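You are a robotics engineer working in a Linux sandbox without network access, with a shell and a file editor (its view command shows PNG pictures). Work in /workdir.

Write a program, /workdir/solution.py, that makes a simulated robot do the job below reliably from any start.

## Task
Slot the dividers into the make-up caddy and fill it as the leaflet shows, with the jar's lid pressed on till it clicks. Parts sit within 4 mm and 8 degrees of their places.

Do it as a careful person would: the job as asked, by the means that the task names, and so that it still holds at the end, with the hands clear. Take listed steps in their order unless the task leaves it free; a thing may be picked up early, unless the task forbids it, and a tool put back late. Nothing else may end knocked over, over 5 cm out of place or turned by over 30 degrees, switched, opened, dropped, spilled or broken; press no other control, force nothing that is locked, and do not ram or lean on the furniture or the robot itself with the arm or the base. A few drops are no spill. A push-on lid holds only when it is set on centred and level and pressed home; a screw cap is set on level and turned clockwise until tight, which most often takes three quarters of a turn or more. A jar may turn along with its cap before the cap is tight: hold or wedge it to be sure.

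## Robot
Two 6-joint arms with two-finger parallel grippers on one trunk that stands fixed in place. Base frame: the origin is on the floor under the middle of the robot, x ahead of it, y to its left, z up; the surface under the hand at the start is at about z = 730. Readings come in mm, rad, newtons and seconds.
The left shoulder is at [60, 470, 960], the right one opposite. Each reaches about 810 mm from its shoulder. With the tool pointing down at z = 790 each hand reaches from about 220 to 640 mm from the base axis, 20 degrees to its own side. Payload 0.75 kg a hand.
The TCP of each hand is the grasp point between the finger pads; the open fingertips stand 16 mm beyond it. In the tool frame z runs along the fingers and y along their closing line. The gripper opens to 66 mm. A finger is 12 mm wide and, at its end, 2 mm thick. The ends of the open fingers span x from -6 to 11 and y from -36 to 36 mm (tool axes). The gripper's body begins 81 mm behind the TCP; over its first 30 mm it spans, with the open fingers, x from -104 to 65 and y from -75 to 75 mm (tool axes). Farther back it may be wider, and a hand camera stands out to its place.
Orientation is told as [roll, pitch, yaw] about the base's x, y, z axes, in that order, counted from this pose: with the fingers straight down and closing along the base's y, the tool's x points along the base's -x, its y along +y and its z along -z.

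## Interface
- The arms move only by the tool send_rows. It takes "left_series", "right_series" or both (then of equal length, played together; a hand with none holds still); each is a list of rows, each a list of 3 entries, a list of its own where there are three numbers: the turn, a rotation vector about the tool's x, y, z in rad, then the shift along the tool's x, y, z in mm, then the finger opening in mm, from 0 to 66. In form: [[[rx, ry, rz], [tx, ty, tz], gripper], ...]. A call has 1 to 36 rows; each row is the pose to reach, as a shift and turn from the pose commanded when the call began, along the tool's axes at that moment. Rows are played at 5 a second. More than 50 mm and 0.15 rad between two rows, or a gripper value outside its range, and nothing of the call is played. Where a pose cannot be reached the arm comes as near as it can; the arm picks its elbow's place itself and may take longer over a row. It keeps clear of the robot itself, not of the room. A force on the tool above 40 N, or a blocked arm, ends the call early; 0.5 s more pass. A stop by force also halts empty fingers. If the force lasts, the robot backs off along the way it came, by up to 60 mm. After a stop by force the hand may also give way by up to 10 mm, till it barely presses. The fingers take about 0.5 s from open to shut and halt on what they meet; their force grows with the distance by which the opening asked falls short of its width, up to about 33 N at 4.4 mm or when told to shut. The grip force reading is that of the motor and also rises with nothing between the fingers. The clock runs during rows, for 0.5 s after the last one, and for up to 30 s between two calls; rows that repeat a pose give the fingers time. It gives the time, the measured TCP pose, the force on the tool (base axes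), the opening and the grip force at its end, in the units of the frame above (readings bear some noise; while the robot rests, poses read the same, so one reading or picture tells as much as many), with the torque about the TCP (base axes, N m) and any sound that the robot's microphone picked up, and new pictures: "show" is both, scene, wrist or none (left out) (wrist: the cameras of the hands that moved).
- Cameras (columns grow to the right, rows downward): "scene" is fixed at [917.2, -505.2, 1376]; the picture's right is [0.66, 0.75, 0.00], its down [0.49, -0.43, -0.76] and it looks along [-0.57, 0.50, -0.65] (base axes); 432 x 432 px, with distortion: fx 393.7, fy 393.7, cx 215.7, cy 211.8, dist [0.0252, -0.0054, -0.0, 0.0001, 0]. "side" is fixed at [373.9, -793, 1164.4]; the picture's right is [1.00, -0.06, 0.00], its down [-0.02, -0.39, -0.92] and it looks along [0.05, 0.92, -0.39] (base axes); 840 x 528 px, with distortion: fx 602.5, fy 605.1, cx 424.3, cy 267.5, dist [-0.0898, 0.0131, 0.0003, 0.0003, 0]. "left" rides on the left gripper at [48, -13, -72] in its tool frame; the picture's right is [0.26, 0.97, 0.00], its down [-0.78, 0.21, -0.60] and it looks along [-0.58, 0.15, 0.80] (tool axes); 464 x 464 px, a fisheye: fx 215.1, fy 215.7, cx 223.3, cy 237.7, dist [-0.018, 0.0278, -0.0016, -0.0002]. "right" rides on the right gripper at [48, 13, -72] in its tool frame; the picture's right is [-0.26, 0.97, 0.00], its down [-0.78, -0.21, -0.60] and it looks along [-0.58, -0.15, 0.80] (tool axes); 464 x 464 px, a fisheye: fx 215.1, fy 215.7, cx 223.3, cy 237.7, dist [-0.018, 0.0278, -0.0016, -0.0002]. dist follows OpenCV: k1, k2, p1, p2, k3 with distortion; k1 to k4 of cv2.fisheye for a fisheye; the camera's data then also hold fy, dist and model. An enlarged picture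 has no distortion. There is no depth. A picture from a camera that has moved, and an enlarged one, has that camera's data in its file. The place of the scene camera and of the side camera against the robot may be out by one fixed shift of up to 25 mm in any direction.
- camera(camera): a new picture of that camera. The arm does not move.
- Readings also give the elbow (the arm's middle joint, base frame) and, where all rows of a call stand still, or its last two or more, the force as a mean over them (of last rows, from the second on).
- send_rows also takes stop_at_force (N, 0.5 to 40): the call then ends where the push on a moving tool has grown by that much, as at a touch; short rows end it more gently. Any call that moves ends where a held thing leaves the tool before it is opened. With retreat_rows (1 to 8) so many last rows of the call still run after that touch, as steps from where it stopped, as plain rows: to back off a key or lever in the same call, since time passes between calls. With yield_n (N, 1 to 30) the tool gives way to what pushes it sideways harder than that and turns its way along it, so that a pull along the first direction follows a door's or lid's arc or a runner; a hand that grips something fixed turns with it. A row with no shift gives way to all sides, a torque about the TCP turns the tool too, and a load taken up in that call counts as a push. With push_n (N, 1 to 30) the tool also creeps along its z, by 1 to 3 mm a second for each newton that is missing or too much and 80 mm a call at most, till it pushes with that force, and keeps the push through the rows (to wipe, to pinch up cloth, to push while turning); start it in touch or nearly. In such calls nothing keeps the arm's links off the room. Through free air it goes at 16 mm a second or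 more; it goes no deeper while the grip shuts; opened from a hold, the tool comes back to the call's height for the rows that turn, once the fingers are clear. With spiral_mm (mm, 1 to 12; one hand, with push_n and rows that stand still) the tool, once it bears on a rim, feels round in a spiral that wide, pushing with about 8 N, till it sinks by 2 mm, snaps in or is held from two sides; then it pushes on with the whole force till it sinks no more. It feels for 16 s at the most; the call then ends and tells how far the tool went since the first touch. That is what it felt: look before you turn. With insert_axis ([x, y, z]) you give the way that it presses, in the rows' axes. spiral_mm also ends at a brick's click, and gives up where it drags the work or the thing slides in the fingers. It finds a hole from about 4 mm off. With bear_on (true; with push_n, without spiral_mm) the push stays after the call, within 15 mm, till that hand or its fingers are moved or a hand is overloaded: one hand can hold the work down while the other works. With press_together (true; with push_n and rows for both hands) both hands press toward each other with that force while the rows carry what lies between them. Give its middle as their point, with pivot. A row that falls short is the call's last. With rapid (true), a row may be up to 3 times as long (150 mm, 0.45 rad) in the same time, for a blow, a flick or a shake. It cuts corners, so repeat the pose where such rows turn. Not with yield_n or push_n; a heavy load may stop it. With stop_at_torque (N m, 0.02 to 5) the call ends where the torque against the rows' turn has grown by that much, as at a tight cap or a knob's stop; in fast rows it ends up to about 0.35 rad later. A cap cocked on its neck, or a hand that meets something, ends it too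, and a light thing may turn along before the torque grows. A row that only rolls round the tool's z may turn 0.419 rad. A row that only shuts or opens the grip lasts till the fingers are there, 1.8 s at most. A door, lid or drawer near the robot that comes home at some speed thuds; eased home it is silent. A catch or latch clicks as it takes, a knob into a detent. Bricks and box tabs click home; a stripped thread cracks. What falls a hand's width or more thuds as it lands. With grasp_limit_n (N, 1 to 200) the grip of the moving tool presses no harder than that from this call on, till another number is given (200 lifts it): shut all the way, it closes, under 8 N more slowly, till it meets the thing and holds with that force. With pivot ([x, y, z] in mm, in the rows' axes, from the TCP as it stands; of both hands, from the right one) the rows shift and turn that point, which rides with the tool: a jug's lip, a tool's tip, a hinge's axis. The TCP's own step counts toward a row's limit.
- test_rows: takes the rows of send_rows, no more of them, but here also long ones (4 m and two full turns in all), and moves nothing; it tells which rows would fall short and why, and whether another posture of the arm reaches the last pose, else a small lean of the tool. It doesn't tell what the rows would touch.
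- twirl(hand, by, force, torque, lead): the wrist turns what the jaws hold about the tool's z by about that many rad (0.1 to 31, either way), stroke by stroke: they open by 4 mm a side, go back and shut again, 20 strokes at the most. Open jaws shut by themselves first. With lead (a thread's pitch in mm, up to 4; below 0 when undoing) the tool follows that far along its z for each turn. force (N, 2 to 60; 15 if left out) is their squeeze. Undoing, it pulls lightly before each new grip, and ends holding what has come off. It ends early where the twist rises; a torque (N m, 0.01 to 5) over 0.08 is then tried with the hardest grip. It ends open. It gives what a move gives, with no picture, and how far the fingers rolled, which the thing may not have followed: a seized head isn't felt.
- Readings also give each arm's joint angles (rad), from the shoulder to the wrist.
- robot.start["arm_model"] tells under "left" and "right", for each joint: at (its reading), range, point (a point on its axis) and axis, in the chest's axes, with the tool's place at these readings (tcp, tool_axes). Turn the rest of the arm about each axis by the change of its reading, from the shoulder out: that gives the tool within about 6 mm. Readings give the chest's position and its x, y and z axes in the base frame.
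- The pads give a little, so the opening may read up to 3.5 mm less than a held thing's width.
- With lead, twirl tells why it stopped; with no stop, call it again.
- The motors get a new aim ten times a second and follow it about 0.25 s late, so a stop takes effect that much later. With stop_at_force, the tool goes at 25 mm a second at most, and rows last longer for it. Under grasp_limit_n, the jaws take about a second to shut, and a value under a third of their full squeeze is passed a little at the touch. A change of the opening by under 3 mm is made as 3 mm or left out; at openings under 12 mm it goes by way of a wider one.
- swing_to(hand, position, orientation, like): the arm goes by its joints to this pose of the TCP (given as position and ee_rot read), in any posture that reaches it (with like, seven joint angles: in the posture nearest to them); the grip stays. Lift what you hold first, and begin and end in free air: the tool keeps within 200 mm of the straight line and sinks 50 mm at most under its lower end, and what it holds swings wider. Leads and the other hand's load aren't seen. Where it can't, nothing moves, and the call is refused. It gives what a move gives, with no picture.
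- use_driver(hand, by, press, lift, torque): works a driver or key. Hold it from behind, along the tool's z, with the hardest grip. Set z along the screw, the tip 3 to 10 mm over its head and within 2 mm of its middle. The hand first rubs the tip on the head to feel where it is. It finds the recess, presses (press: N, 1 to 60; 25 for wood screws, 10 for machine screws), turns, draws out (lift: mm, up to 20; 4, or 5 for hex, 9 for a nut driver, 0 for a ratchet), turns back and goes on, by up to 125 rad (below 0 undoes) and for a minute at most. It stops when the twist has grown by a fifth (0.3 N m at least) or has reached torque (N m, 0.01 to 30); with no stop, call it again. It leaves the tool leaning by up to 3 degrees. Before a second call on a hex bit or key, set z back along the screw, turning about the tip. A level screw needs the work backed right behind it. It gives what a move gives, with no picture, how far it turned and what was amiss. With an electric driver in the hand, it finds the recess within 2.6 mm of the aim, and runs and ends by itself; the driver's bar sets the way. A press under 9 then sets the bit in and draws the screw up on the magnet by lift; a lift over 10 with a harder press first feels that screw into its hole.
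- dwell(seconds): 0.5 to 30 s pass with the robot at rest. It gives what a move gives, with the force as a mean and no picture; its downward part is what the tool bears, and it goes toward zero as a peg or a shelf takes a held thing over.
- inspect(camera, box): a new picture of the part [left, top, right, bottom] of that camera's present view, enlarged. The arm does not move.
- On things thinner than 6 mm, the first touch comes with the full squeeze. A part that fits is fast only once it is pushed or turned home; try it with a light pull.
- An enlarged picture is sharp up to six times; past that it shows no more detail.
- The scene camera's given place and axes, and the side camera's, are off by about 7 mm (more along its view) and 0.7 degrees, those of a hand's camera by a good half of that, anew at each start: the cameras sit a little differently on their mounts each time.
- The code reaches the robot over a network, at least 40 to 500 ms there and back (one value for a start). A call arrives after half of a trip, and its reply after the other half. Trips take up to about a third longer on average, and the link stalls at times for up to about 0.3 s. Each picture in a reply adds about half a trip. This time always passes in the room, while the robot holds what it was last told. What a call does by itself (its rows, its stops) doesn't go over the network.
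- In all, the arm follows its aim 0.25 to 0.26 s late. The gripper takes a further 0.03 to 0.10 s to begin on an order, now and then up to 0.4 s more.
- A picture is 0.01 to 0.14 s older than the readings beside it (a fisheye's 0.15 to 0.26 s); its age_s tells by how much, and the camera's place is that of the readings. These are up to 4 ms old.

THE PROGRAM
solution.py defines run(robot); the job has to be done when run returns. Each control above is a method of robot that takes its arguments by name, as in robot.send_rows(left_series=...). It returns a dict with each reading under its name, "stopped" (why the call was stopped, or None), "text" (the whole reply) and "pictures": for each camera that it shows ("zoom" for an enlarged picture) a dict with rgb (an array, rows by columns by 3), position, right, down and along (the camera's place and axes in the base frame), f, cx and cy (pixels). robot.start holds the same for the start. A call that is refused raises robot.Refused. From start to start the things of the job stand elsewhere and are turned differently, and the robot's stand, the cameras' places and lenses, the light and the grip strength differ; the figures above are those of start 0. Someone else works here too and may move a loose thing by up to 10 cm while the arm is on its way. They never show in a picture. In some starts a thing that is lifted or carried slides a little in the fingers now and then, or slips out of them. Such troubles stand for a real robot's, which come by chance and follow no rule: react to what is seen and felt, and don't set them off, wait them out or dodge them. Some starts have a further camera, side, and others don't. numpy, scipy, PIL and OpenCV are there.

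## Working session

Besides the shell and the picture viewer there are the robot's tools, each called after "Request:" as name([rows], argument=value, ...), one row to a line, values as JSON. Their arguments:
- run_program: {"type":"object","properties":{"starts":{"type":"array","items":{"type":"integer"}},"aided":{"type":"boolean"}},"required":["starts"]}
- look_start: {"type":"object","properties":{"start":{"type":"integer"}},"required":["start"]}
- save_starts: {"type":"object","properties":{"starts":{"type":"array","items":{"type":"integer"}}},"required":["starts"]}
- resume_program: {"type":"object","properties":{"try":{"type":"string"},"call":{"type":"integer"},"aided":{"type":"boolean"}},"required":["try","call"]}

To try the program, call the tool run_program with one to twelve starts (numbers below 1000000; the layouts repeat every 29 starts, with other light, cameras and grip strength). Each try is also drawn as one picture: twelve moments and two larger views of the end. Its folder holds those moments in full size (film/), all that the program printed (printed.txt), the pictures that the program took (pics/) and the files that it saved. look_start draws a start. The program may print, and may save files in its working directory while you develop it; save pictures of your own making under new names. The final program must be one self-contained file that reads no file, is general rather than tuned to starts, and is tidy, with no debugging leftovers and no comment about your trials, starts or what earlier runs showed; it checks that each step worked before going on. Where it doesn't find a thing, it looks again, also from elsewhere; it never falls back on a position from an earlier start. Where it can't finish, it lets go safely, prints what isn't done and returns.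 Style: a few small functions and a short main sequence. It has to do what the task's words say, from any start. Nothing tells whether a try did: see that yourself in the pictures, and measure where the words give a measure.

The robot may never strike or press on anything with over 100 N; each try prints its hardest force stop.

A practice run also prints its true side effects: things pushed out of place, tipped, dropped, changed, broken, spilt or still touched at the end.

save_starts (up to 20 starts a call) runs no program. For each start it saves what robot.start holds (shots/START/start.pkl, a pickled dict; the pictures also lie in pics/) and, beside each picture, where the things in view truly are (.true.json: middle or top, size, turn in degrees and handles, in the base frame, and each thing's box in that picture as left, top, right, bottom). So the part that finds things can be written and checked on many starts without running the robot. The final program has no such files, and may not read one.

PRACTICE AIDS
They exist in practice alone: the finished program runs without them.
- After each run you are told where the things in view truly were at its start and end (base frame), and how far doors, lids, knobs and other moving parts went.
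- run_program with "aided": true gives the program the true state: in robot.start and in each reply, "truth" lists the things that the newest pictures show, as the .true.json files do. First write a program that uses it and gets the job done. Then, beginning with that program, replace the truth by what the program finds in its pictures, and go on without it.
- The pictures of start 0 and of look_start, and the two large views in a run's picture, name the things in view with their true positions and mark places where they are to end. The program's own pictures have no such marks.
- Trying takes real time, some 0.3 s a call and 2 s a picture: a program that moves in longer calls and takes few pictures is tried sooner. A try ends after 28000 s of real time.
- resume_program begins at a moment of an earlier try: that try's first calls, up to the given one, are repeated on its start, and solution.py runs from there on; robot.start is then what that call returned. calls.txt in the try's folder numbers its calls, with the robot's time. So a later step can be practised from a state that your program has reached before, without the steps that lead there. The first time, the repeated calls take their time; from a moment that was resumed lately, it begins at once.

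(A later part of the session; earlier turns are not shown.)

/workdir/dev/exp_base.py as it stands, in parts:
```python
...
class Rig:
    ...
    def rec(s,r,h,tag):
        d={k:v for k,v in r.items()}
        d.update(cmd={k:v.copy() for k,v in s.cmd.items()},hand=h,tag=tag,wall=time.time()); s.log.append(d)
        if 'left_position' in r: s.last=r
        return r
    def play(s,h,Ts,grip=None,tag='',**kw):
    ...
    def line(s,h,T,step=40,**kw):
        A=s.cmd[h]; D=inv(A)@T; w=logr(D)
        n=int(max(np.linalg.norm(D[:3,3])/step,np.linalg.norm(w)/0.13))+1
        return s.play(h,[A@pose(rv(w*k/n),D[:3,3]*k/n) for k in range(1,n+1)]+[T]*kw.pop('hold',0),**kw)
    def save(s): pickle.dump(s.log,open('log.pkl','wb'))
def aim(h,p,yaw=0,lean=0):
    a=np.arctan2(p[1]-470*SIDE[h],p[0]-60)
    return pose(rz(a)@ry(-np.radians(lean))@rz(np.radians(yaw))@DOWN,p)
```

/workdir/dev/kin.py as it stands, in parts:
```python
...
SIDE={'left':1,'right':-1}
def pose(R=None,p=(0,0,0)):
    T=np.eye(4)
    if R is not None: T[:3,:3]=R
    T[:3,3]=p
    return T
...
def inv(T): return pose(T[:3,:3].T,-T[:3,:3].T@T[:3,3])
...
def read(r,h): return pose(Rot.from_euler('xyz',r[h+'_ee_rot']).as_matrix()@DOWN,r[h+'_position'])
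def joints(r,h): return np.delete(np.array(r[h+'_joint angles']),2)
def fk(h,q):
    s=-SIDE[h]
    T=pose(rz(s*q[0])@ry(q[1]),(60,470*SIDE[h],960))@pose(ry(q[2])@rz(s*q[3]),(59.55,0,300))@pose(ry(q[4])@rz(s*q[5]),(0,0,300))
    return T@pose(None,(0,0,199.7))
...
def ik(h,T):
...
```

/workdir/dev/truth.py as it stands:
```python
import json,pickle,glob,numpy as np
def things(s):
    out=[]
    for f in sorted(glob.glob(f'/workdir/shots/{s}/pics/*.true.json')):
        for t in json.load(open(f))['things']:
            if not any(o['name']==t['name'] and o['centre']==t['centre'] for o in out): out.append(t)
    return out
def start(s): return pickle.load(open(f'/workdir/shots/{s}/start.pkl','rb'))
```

View /workdir/view/a.png

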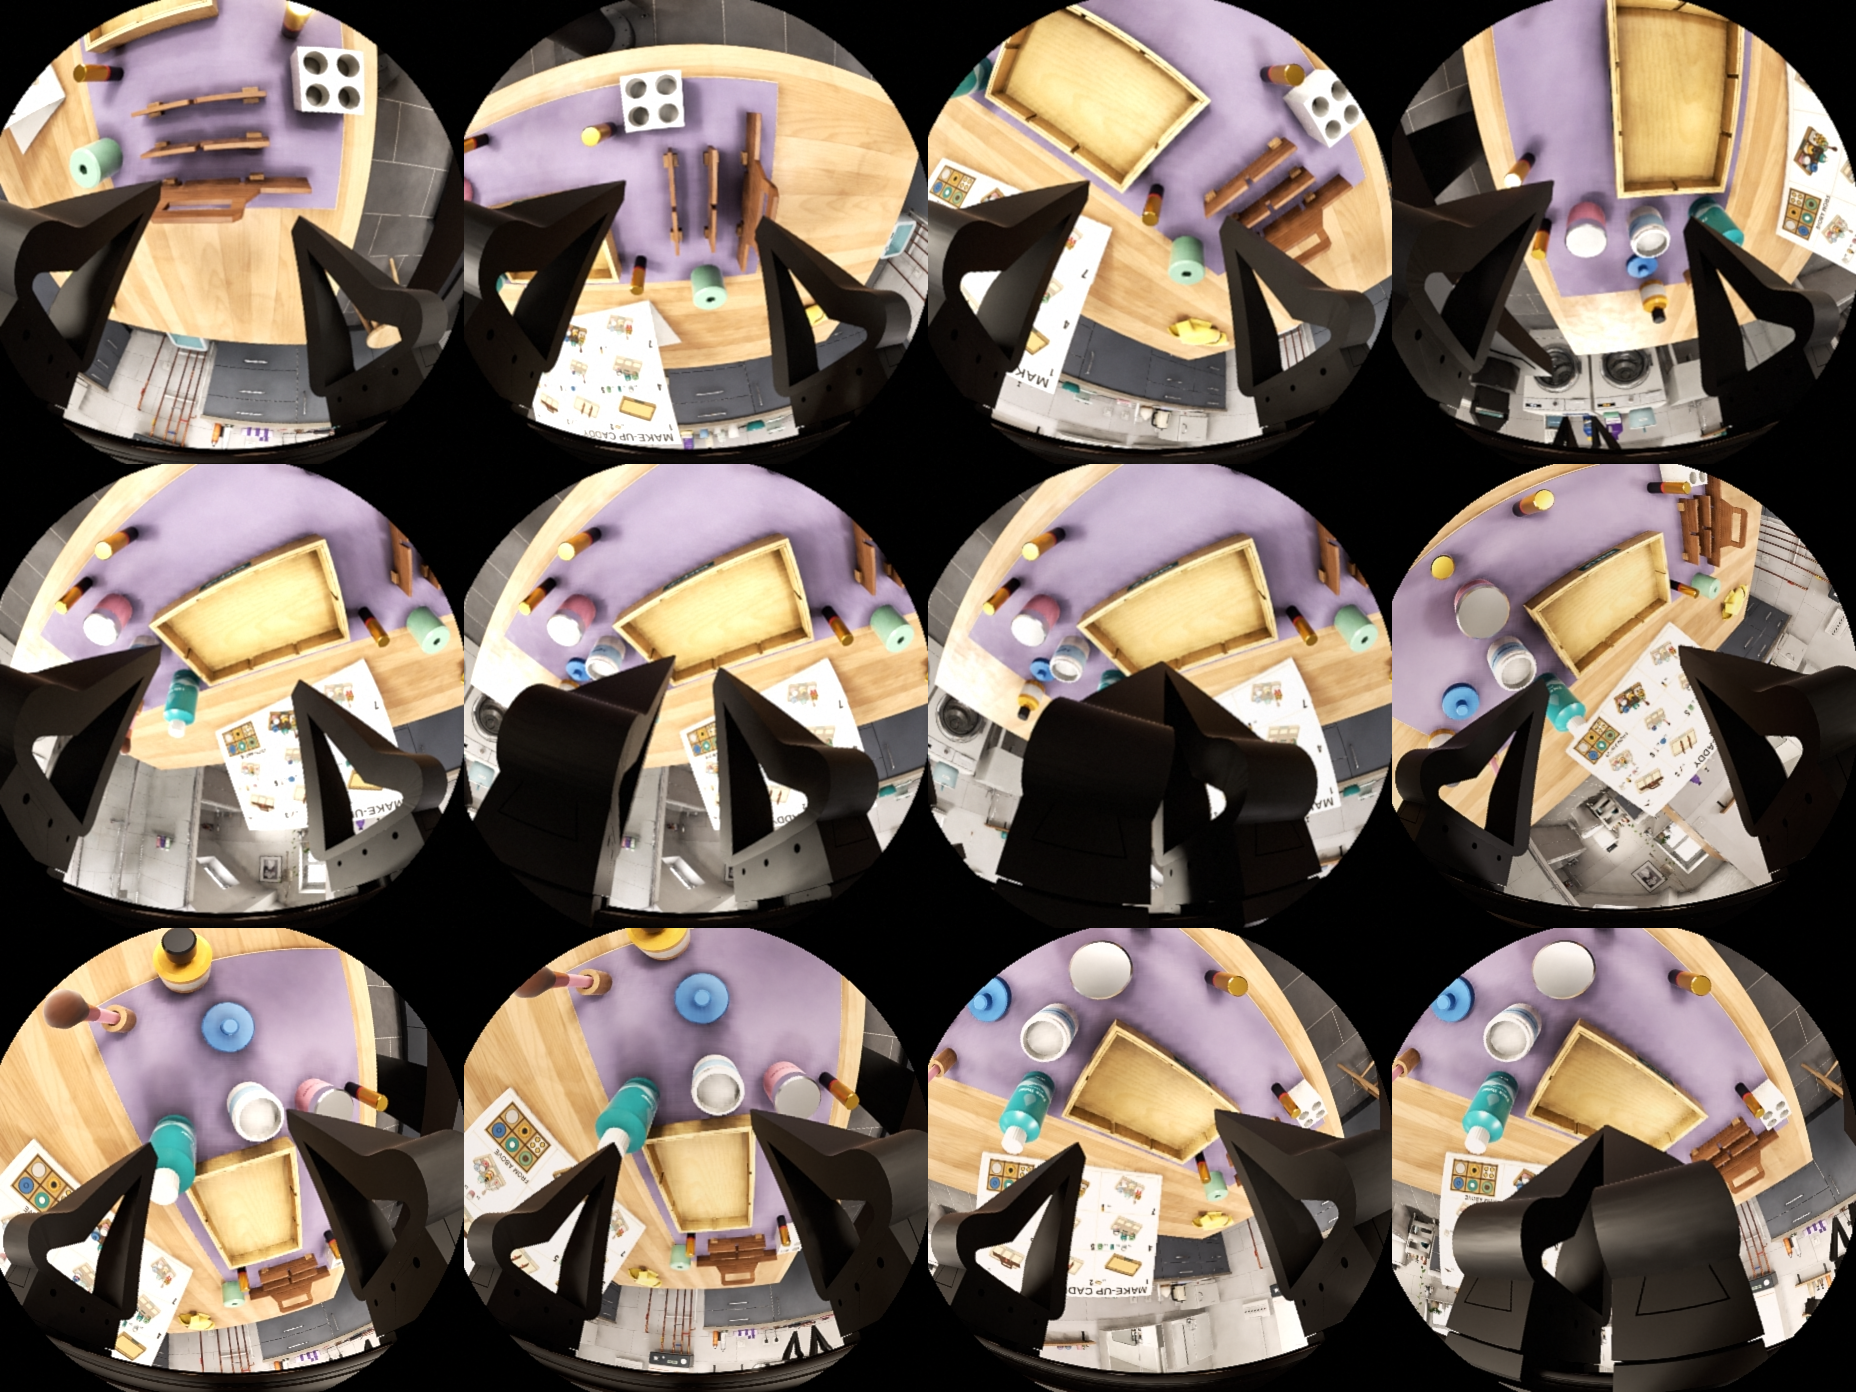

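```bash
cd /workdir; cat >> dev/exp_base.py <<'E'
import cv2
def campose(c): return pose(np.c_[c['right'],c['down'],c['along']],c['position'])
def proj(c,T,P):
    X=(np.atleast_2d(P)-T[:3,3])@T[:3,:3]; r=np.hypot(X[:,0],X[:,1])+1e-9; k=c.get('dist',[0]*5)
    if c.get('model')=='fisheye':
        t=np.arctan2(r,X[:,2]); d=t*(1+k[0]*t**2+k[1]*t**4+k[2]*t**6+k[3]*t**8)
    else:
        t=r/X[:,2]; d=t*(1+k[0]*t**2+k[1]*t**4)
    return np.c_[c['cx']+c['f']*d*X[:,0]/r,c['cy']+c.get('fy',c['f'])*d*X[:,1]/r]
def zoom(g,cam,P,rad,tag=''):
    c=g.robot.start['pictures'][cam]; T=campose(c)
    if cam in SIDE: T=read(g.last,cam)@inv(read(g.robot.start,cam))@T
    u=proj(c,T,P)[0]; w=rad*c['f']/np.linalg.norm(T[:3,3]-P); H,W=c['rgb'].shape[:2]
    box=[int(np.clip(v,0,m)) for v,m in zip((u[0]-w,u[1]-w,u[0]+w,u[1]+w),(W,H,W,H))]
    try: r=g.robot.inspect(camera=cam,box=box)
    except g.robot.Refused as e: print('refused',cam,box,e); return
    r['box']=box; r['cam']=cam; r['reading']={k:v for k,v in g.last.items() if k!='pictures'}
    return g.rec(r,cam,tag)
def pack(g):
    for l in g.log:
        l['pictures']={k:{**{a:b for a,b in p.items() if a!='rgb'},'png':cv2.imencode('.png',p['rgb'])[1]} for k,p in l.get('pictures',{}).items()}
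    g.save()
E
cat > dev/exp2.py <<'E'
def run(robot):
    g=Rig(robot); tr={}
    for t in robot.start['truth']: tr.setdefault(t['name'],np.array(t['centre']))
    first=abs(robot.start['left_position'][0]-329.9)<0.05
    for h in SIDE: g.line(h,aim(h,(330,SIDE[h]*380,1000)))
    if first:
        def look(h,p,yaw,lean,targets):
            g.line(h,aim(h,p,yaw,lean),show='wrist',tag='pose',hold=3)
            for n,P,rad in targets: zoom(g,h,np.array(P,float),rad,n)
        N=lambda n,r:(n,tr[n],r)
        look('left',(380,240,900),0,0,[N('lipstick holder',55),N('short divider',80)])
        look('left',(610,290,900),0,0,[N('brush stand',45)])
        look('left',(485,500,900),-90,0,[N('handle divider',125)])
        look('left',(470,90,900),0,10,[('tray',(520,150,770),45),('tray',(445,75,770),45),('tray',(514,33,756),125),('leaf',(750,30,800),250)])
        g.line('left',aim('left',(330,380,1000)))
        look('right',(480,-150,920),0,0,[N('cotton pad jar',45),N('jar lid',45),N('toner bottle',70),('tray',(508,-85,770),45)])
        look('right',(430,-330,920),0,15,[N('blusher brush',80),N('cologne bottle',55)])
        for a in range(-165,166,15):
            T=aim('right',(400,-150,900),a,0)
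            g.line('right',T,hold=2,tag='roll')
            zoom(g,'side',T[:3,3]+(0,0,90),135,'hull')
    else:
        h='left'; T=aim(h,(480,60,900),20,25); q0=ik(h,T)
        g.line(h,T,hold=2,tag='c')
        amp=np.array([.002,.007,.005,.005,.003,.003])
        for k in list(range(1,9))+list(range(7,-9,-1))+list(range(-7,3)):
            g.play(h,[fk(h,q0+amp*k*np.array([1,1,-1,1,1,1]))],tag='step')
        g.rec(robot.dwell(seconds=3),h,'dwell')
        for rep in range(3):
            g.line(h,pose(None,(0,0,40))@T); g.line(h,T,tag='rep',step=10)
        for k in range(1,8): g.line(h,pose(None,(0,0,-5*k))@T,tag='down')
        for n in (6,10,14):
            for sg in (1,-1):
                g.play(h,[fk(h,q0+sg*amp*5*(1-k/n)*(-1)**k*np.array([1,1,-1,1,1,1])) for k in range(n+1) for _ in range(2)],tag='dither')
    pack(g)
    print(g.log[0]['wall'],g.log[-1]['wall'])
E
cat dev/kin.py dev/exp_base.py dev/exp2.py > solution.py; (sleep 45; top -b -n 1 | head -15 > /tmp/top.txt) > /dev/null 2>&1 &
```

```text
(no output)
```

Request:
run_program(starts=[0,8,17], aided=true)

```text
start 0: the program ran to its end; ended at 72 s after 69 calls; force stops 0; side effects: none; picture: runs/006_start0/film.png
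truly, at the start (base frame, mm): short divider middle [482.0, 302.0, 758.0], turned -3.0 degrees; short divider middle [480.0, 252.0, 758.0], turned -3.0 degrees; handle divider middle [485.0, 352.0, 788.0], turned -3.0 degrees; lipstick holder middle [351.0, 246.0, 766.0], turned -2.0 degrees; gold lipstick middle [374.0, 184.0, 775.0], turned 72.0 degrees; gold lipstick middle [579.0, 187.0, 775.0], turned -180.0 degrees; gold lipstick middle [324.0, -125.0, 775.0], turned 179.0 degrees; gold lipstick middle [327.0, -23.0, 775.0], turned -175.0 degrees; brush stand middle [632.0, 291.0, 768.0], turned 116.0 degrees; blusher brush middle [569.0, -296.0, 807.0], turned -93.0 degrees; cotton pad jar middle [471.0, -146.0, 769.0], turned -93.0 degrees; toner bottle middle [571.0, -140.0, 799.0], turned -93.0 degrees; cologne bottle middle [486.0, -320.0, 782.0], turned 75.0 degrees; cold cream jar middle [386.0, -126.0, 769.0], turned 6.0 degrees; jar lid middle [466.0, -241.0, 753.0], turned -93.0 degrees; purple work board middle [469.0, 35.0, 752.0], turned -93.0 degrees
truly, at the end (base frame, mm): short divider middle [482.0, 302.0, 758.0], turned -3.0 degrees; short divider middle [480.0, 252.0, 758.0], turned -3.0 degrees; handle divider middle [485.0, 352.0, 788.0], turned -3.0 degrees; lipstick holder middle [351.0, 246.0, 766.0], turned -2.0 degrees; gold lipstick middle [374.0, 184.0, 775.0], turned 72.0 degrees; gold lipstick middle [579.0, 187.0, 775.0], turned -180.0 degrees; gold lipstick middle [324.0, -125.0, 775.0], turned 179.0 degrees; gold lipstick middle [327.0, -23.0, 775.0], turned -175.0 degrees; brush stand middle [632.0, 291.0, 768.0], turned 116.0 degrees; blusher brush middle [569.0, -296.0, 807.0], turned -93.0 degrees; cotton pad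 jar middle [471.0, -146.0, 769.0], turned -93.0 degrees; toner bottle middle [571.0, -140.0, 799.0], turned -93.0 degrees; cologne bottle middle [486.0, -320.0, 782.0], turned 75.0 degrees; cold cream jar middle [386.0, -126.0, 769.0], turned 6.0 degrees; jar lid middle [466.0, -241.0, 753.0], turned -93.0 degrees; purple work board middle [469.0, 35.0, 752.0], turned -93.0 degrees
1799010248.7171016 1799010344.337176

start 8: the program ran to its end; ended at 79 s after 57 calls; force stops 0; side effects: none; picture: runs/006_start8/film.png
truly, at the start (base frame, mm): short divider middle [417.0, 296.0, 758.0], turned 5.0 degrees; short divider middle [421.0, 247.0, 758.0], turned 5.0 degrees; handle divider middle [413.0, 346.0, 788.0], turned 5.0 degrees; lipstick holder middle [284.0, 248.0, 766.0], turned 79.0 degrees; gold lipstick middle [336.0, 374.0, 775.0], turned -69.0 degrees; gold lipstick middle [591.0, 77.0, 775.0], turned 161.0 degrees; gold lipstick middle [301.0, -151.0, 775.0], turned 39.0 degrees; gold lipstick middle [319.0, -30.0, 775.0], turned 124.0 degrees; brush stand middle [288.0, 148.0, 768.0], turned -14.0 degrees; blusher brush middle [582.0, -285.0, 807.0], turned -85.0 degrees; cotton pad jar middle [465.0, -149.0, 769.0], turned -85.0 degrees; toner bottle middle [564.0, -131.0, 799.0], turned -85.0 degrees; cologne bottle middle [571.0, -215.0, 782.0], turned -85.0 degrees; cold cream jar middle [382.0, -215.0, 769.0], turned 132.0 degrees; jar lid middle [473.0, -244.0, 753.0], turned -85.0 degrees; purple work board middle [440.0, 29.0, 752.0], turned -85.0 degrees
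truly, at the end (base frame, mm): short divider middle [417.0, 296.0, 758.0], turned 5.0 degrees; short divider middle [421.0, 247.0, 758.0], turned 5.0 degrees; handle divider middle [413.0, 346.0, 788.0], turned 5.0 degrees; lipstick holder middle [284.0, 248.0, 766.0], turned 79.0 degrees; gold lipstick middle [336.0, 374.0, 775.0], turned -69.0 degrees; gold lipstick middle [591.0, 77.0, 775.0], turned 161.0 degrees; gold lipstick middle [301.0, -151.0, 775.0], turned 39.0 degrees; gold lipstick middle [319.0, -30.0, 775.0], turned 124.0 degrees; brush stand middle [288.0, 148.0, 768.0], turned -14.0 degrees; blusher brush middle [582.0, -285.0, 807.0], turned -85.0 degrees; cotton pad jar middle [465.0, -149.0, 769.0], turned -85.0 degrees; toner bottle middle [564.0, -131.0, 799.0], turned -85.0 degrees; cologne bottle middle [571.0, -215.0, 782.0], turned -85.0 degrees; cold cream jar middle [382.0, -215.0, 769.0], turned 132.0 degrees; jar lid middle [473.0, -244.0, 753.0], turned -85.0 degrees; caddy tray middle [484.0, 33.0, 756.0], turned -85.0 degrees
1799010248.6992257 1799010326.2372093

start 17: the program ran to its end; ended at 89 s after 57 calls; force stops 0; side effects: none; picture: runs/006_start17/film.png
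truly, at the start (base frame, mm): short divider middle [334.0, 218.0, 758.0], turned 0.0 degrees; short divider middle [334.0, 168.0, 758.0], turned 0.0 degrees; handle divider middle [335.0, 268.0, 788.0], turned 0.0 degrees; lipstick holder middle [248.0, 104.0, 766.0], turned 139.0 degrees; gold lipstick middle [481.0, 16.0, 775.0], turned -46.0 degrees; gold lipstick middle [328.0, 125.0, 775.0], turned -46.0 degrees; gold lipstick middle [238.0, -168.0, 775.0], turned -28.0 degrees; gold lipstick middle [207.0, -112.0, 775.0], turned -1.0 degrees; brush stand middle [465.0, 184.0, 768.0], turned -70.0 degrees; blusher brush middle [445.0, -376.0, 807.0], turned -90.0 degrees; cotton pad jar middle [341.0, -230.0, 769.0], turned -90.0 degrees; toner bottle middle [441.0, -221.0, 799.0], turned -90.0 degrees; cologne bottle middle [241.0, -362.0, 782.0], turned 36.0 degrees; cold cream jar middle [260.0, -246.0, 769.0], turned -75.0 degrees; jar lid middle [340.0, -325.0, 753.0], turned -90.0 degrees; caddy tray middle [377.0, -50.0, 756.0], turned -90.0 degrees
truly, at the end (base frame, mm): short divider middle [334.0, 218.0, 758.0], turned 0.0 degrees; short divider middle [334.0, 168.0, 758.0], turned 0.0 degrees; handle divider middle [335.0, 268.0, 788.0], turned 0.0 degrees; lipstick holder middle [248.0, 104.0, 766.0], turned 139.0 degrees; gold lipstick middle [481.0, 16.0, 775.0], turned -46.0 degrees; gold lipstick middle [328.0, 125.0, 775.0], turned -46.0 degrees; gold lipstick middle [238.0, -168.0, 775.0], turned -28.0 degrees; gold lipstick middle [207.0, -112.0, 775.0], turned -1.0 degrees; brush stand middle [465.0, 184.0, 768.0], turned -70.0 degrees; blusher brush middle [445.0, -376.0, 807.0], turned -90.0 degrees; cotton pad jar middle [341.0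, -230.0, 769.0], turned -90.0 degrees; toner bottle middle [441.0, -221.0, 799.0], turned -90.0 degrees; cologne bottle middle [241.0, -362.0, 782.0], turned 36.0 degrees; cold cream jar middle [260.0, -246.0, 769.0], turned -75.0 degrees; jar lid middle [340.0, -325.0, 753.0], turned -90.0 degrees; caddy tray middle [377.0, -50.0, 756.0], turned -90.0 degrees
1799010248.719031 1799010337.4595504
```

```bash
cd /workdir; cat /tmp/top.txt | head -12; cat >> dev/truth.py <<'E'
import cv2
def log(run):
    L=pickle.load(open(f'/workdir/runs/{run}/log.pkl','rb'))
    for l in L:
        for p in l.get('pictures',{}).values():
            if 'png' in p: p['rgb']=cv2.imdecode(p.pop('png'),1)
    return L
def show(ims,cols,out='a',scale=1):
    h=max(i.shape[0] for i in ims); w=max(i.shape[1] for i in ims)
    S=np.zeros((-(-len(ims)//cols)*h,cols*w,3),np.uint8)
    for k,i in enumerate(ims): S[(k//cols)*h:(k//cols)*h+i.shape[0],(k%cols)*w:(k%cols)*w+i.shape[1]]=i
    if scale!=1: S=cv2.resize(S,None,fx=scale,fy=scale,interpolation=cv2.INTER_CUBIC if scale>1 else cv2.INTER_AREA)
    cv2.imwrite(f'/workdir/view/{out}.png',S[...,::-1])
np.set_printoptions(precision=2,suppress=True,linewidth=200)
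E
cd dev; python3 - <<'E'
from truth import *; from kin import *
L=log('006_start8')
q0=ik('left',L[3]['cmd']['left'])
for l in L[3:]:
    T=l['cmd']['left']; D=read(l,'left')
    print(l['tag'],l['time_s'],np.round((ik('left',T)-q0)*1000).astype(int),np.round((joints(l,'left')-q0)*1000).astype(int),D[:3,3]-T[:3,3])
L=log('006_start0')
show([l['pictures']['zoom']['rgb'] for l in L if 'zoom' in l['pictures'] and l['tag'] not in ('hull','leaf')],4)
show([l['pictures']['zoom']['rgb'][:,150:690] for l in L if l['tag']=='hull'][::2],4,'b',0.85)
E
```

```text
top - 21:04:25 up 10 min,  0 users,  load average: 0.12, 0.03, 0.01
Tasks: 91 total, 1 running, 90 sleep, 0 d-sleep, 0 stopped, 0 zombie
%Cpu(s):  0.0 us,  0.0 sy,  0.0 ni, 97.6 id,  0.0 wa,  0.0 hi,  0.0 si,  2.4 st 
MiB Mem :   3984.7 total,   3497.4 free,    439.1 used,    265.1 buff/cache     
MiB Swap:      0.0 total,      0.0 free,      0.0 used.   3545.6 avail Mem 

  PID USER      PR  NI    VIRT    RES    SHR S  %CPU  %MEM     TIME+ COMMAND
    1 root      10 -10   68928  15788   9900 S   0.0   0.4   0:03.89 process_a+
    2 root      20   0       0      0      0 S   0.0   0.0   0:00.00 kthreadd
    3 root      20   0       0      0      0 S   0.0   0.0   0:00.00 pool_work+
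    4 root       0 -20       0      0      0 I   0.0   0.0   0:00.00 kworker/R+
    5 root       0 -20       0      0      0 I   0.0   0.0   0:00.00 kworker/R+
c 6.5 [0 0 0 0 0 0] [  2 -15   7   5  15  -3] [-4.   1.3  4.3]
step 7.3 [ 2  7 -5  5  3  3] [  5 -10   6   2  13  12] [-3.46  1.84  4.62]
step 8.0 [  4  14 -10  10   6   6] [ 5  3 -7  5 15 12] [-1.4   0.88  4.43]
step 8.8 [  6  21 -15  15   9   9] [ 5 10 -8 10 15 14] [-0.62  2.01  3.95]
step 9.5 [  8  28 -20  20  12  12] [  9  17 -12  14  15  16] [-0.73  1.62  4.18]
step 10.3 [ 10  35 -25  25  15  15] [  9  29 -26  28  22  16] [0.08 0.43 3.6 ]
step 11.1 [ 12  42 -30  30  18  18] [ 11  29 -26  30  20  16] [1.1  1.13 6.23]
step 11.9 [ 14  49 -35  35  21  21] [ 11  38 -26  33  24  16] [0.65 2.62 3.85]
step 12.7 [ 16  56 -40  40  24  24] [ 12  41 -26  40  24  16] [0.31 3.4  3.68]
step 13.5 [ 14  49 -35  35  21  21] [ 12  43 -29  44  24  16] [-0.95  1.12  1.45]
step 14.2 [ 12  42 -30  30  18  18] [ 12  43 -29  31  24  19] [-0.8   0.83 -0.87]
step 15.0 [ 10  35 -25  25  15  15] [ 12  43 -29  31  24  11] [-1.92 -0.67 -3.4 ]
step 15.7 [  8  28 -20  20  12  12] [ 11  43 -29  24  20   9] [-1.33 -1.68 -6.02]
step 16.5 [  6  21 -15  15   9   9] [ 11  43 -28  23  20   9] [-2.22 -2.59 -8.75]
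step 17.3 [  4  14 -10  10   6   6] [  7  43 -10  17  10   5] [ -3.5   -0.12 -16.67]
step 18.0 [ 2  7 -5  5  3  3] [ 5 38 -7 12  4  5] [ -3.06  -0.56 -17.08]
step 18.8 [0 0 0 0 0 0] [ 4 32 -1  5  4  2] [ -3.2   0.2 -18.3]
step 19.5 [-2 -7  5 -5 -3 -3] [ 4 25 -1 -2  3  2] [ -2.83  -1.15 -17.61]
step 20.4 [ -4 -14  10 -10  -6  -6] [ -2  22  -1   0   3 -10] [ -2.23  -1.71 -17.53]
step 21.2 [ -6 -21  15 -15  -9  -9] [ -3  15   2  -2   1 -16] [ -1.92  -2.18 -16.64]
step 22.0 [ -8 -28  20 -20 -12 -12] [ -5   6   7  -7   1 -17] [ -2.8   -2.36 -16.04]
step 22.8 [-10 -35  25 -25 -15 -15] [ -5  -1  13 -21  -3 -16] [ -2.56  -2.14 -16.35]
step 23.6 [-12 -42  30 -30 -18 -18] [ -9  -4  13 -21  -3 -21] [ -2.09  -2.84 -16.45]
step 24.3 [-14 -49  35 -35 -21 -21] [ -9 -18  28 -26 -17 -21] [ -2.92  -2.64 -16.35]
step 25.1 [-16 -56  40 -40 -24 -24] [-10 -20  28 -31 -17 -21] [ -2.52  -3.04 -16.84]
step 25.8 [-14 -49  35 -35 -21 -21] [-10 -24  30 -37 -15 -21] [ -1.42  -0.44 -13.85]
step 26.6 [-12 -42  30 -30 -18 -18] [-10 -24  30 -33 -15 -14] [ -0.79   0.96 -11.35]
step 27.4 [-10 -35  25 -25 -15 -15] [-10 -24  30 -24 -15 -14] [-0.86  1.66 -8.95]
step 28.1 [ -8 -28  20 -20 -12 -12] [ -9 -24  25 -21 -10 -10] [-1.    1.74 -5.24]
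step 28.9 [ -6 -21  15 -15  -9  -9] [ -9 -24  19 -12  -6 -10] [-0.12  2.02 -0.64]
step 29.6 [ -4 -14  10 -10  -6  -6] [ -7 -22  14  -9  -3 -10] [0.27 1.79 2.97]
step 30.4 [-2 -7  5 -5 -3 -3] [ -5 -15   9  -3  -1 -10] [1.07 1.65 3.49]
step 31.4 [0 0 0 0 0 0] [-5 -6 -5  7  8 -7] [1.  0.8 4.6]
step 32.1 [ 2  7 -5  5  3  3] [-2 -1 -5  7  8 -3] [0.84 1.44 4.12]
step 32.9 [  4  14 -10  10   6   6] [ 2  6 -5 12  8 -3] [0.1  1.88 2.53]
dwell 36.4 [  4  14 -10  10   6   6] [ 2  6 -5 14  8 -3] [0.1  1.68 2.23]
 37.4 [  0 -39 -70   0 109   0] [  2  -6 -64  12 109  -5] [ -3.5  -0.2 -22.2]
rep 38.9 [0 0 0 0 0 0] [ 0 -6 -8 10 11 -5] [-0.4 -1.8  5.9]
 39.6 [  0 -39 -70   0 109   0] [  0 -17 -49   7 102  -5] [ -4.5   2.6 -21.3]
rep 41.2 [0 0 0 0 0 0] [  0 -10  -5   7   6  -5] [ 0.2 -1.6  7.6]
 42.1 [  0 -39 -70   0 109   0] [  0 -10 -57   7 106  -5] [ -3.3   1.6 -21.8]
rep 43.7 [0 0 0 0 0 0] [  0 -11  -8   7  13  -5] [ 0.  -1.2  8.4]
down 44.5 [  0   6   7   0 -13   0] [ 0 -4 -3  7 -3 -5] [ 0.4 -1.7  8.9]
down 45.2 [  0  12  14   0 -26   0] [  0   3   2   7 -15  -5] [ 0.9 -2.1  9.4]
down 46.0 [  0  18  21   0 -39   0] [  0  10   7   7 -27  -5] [ 1.1 -2.5  8.9]
down 46.7 [  0  25  27   0 -52   0] [  0  17  13   7 -39  -5] [ 1.6 -2.8  9.1]
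down 47.5 [  0  31  33   0 -64   0] [  0  22  21   7 -53  -5] [ 1.2 -2.3  9.2]
down 48.2 [  0  38  39   0 -77   0] [  0  31  23   7 -64  -5] [ 1.4 -2.6  9.1]
down 49.1 [  0  45  44   0 -89   0] [  0  36  32   7 -78  -5] [ 1.2 -2.4  8.7]
dither 52.5 [0 0 0 0 0 0] [ 2  6  2  2  4 -2] [-1.9  0.5 -5.2]
dither 55.8 [0 0 0 0 0 0] [ 4 11 -1  2 10  7] [-2.7  0.  -7. ]
dither 60.8 [0 0 0 0 0 0] [-2  8  4  3  1 -3] [-0.7  1.5 -6.6]
dither 65.8 [0 0 0 0 0 0] [ 4 11 -7  5  8 -2] [-1.6 -1.7 -4.5]
dither 72.3 [0 0 0 0 0 0] [ 0 15 -3  2  8  0] [-1.   1.3 -8.5]
dither 78.9 [0 0 0 0 0 0] [0 6 2 0 3 2] [-1.   0.5 -4.2]
```

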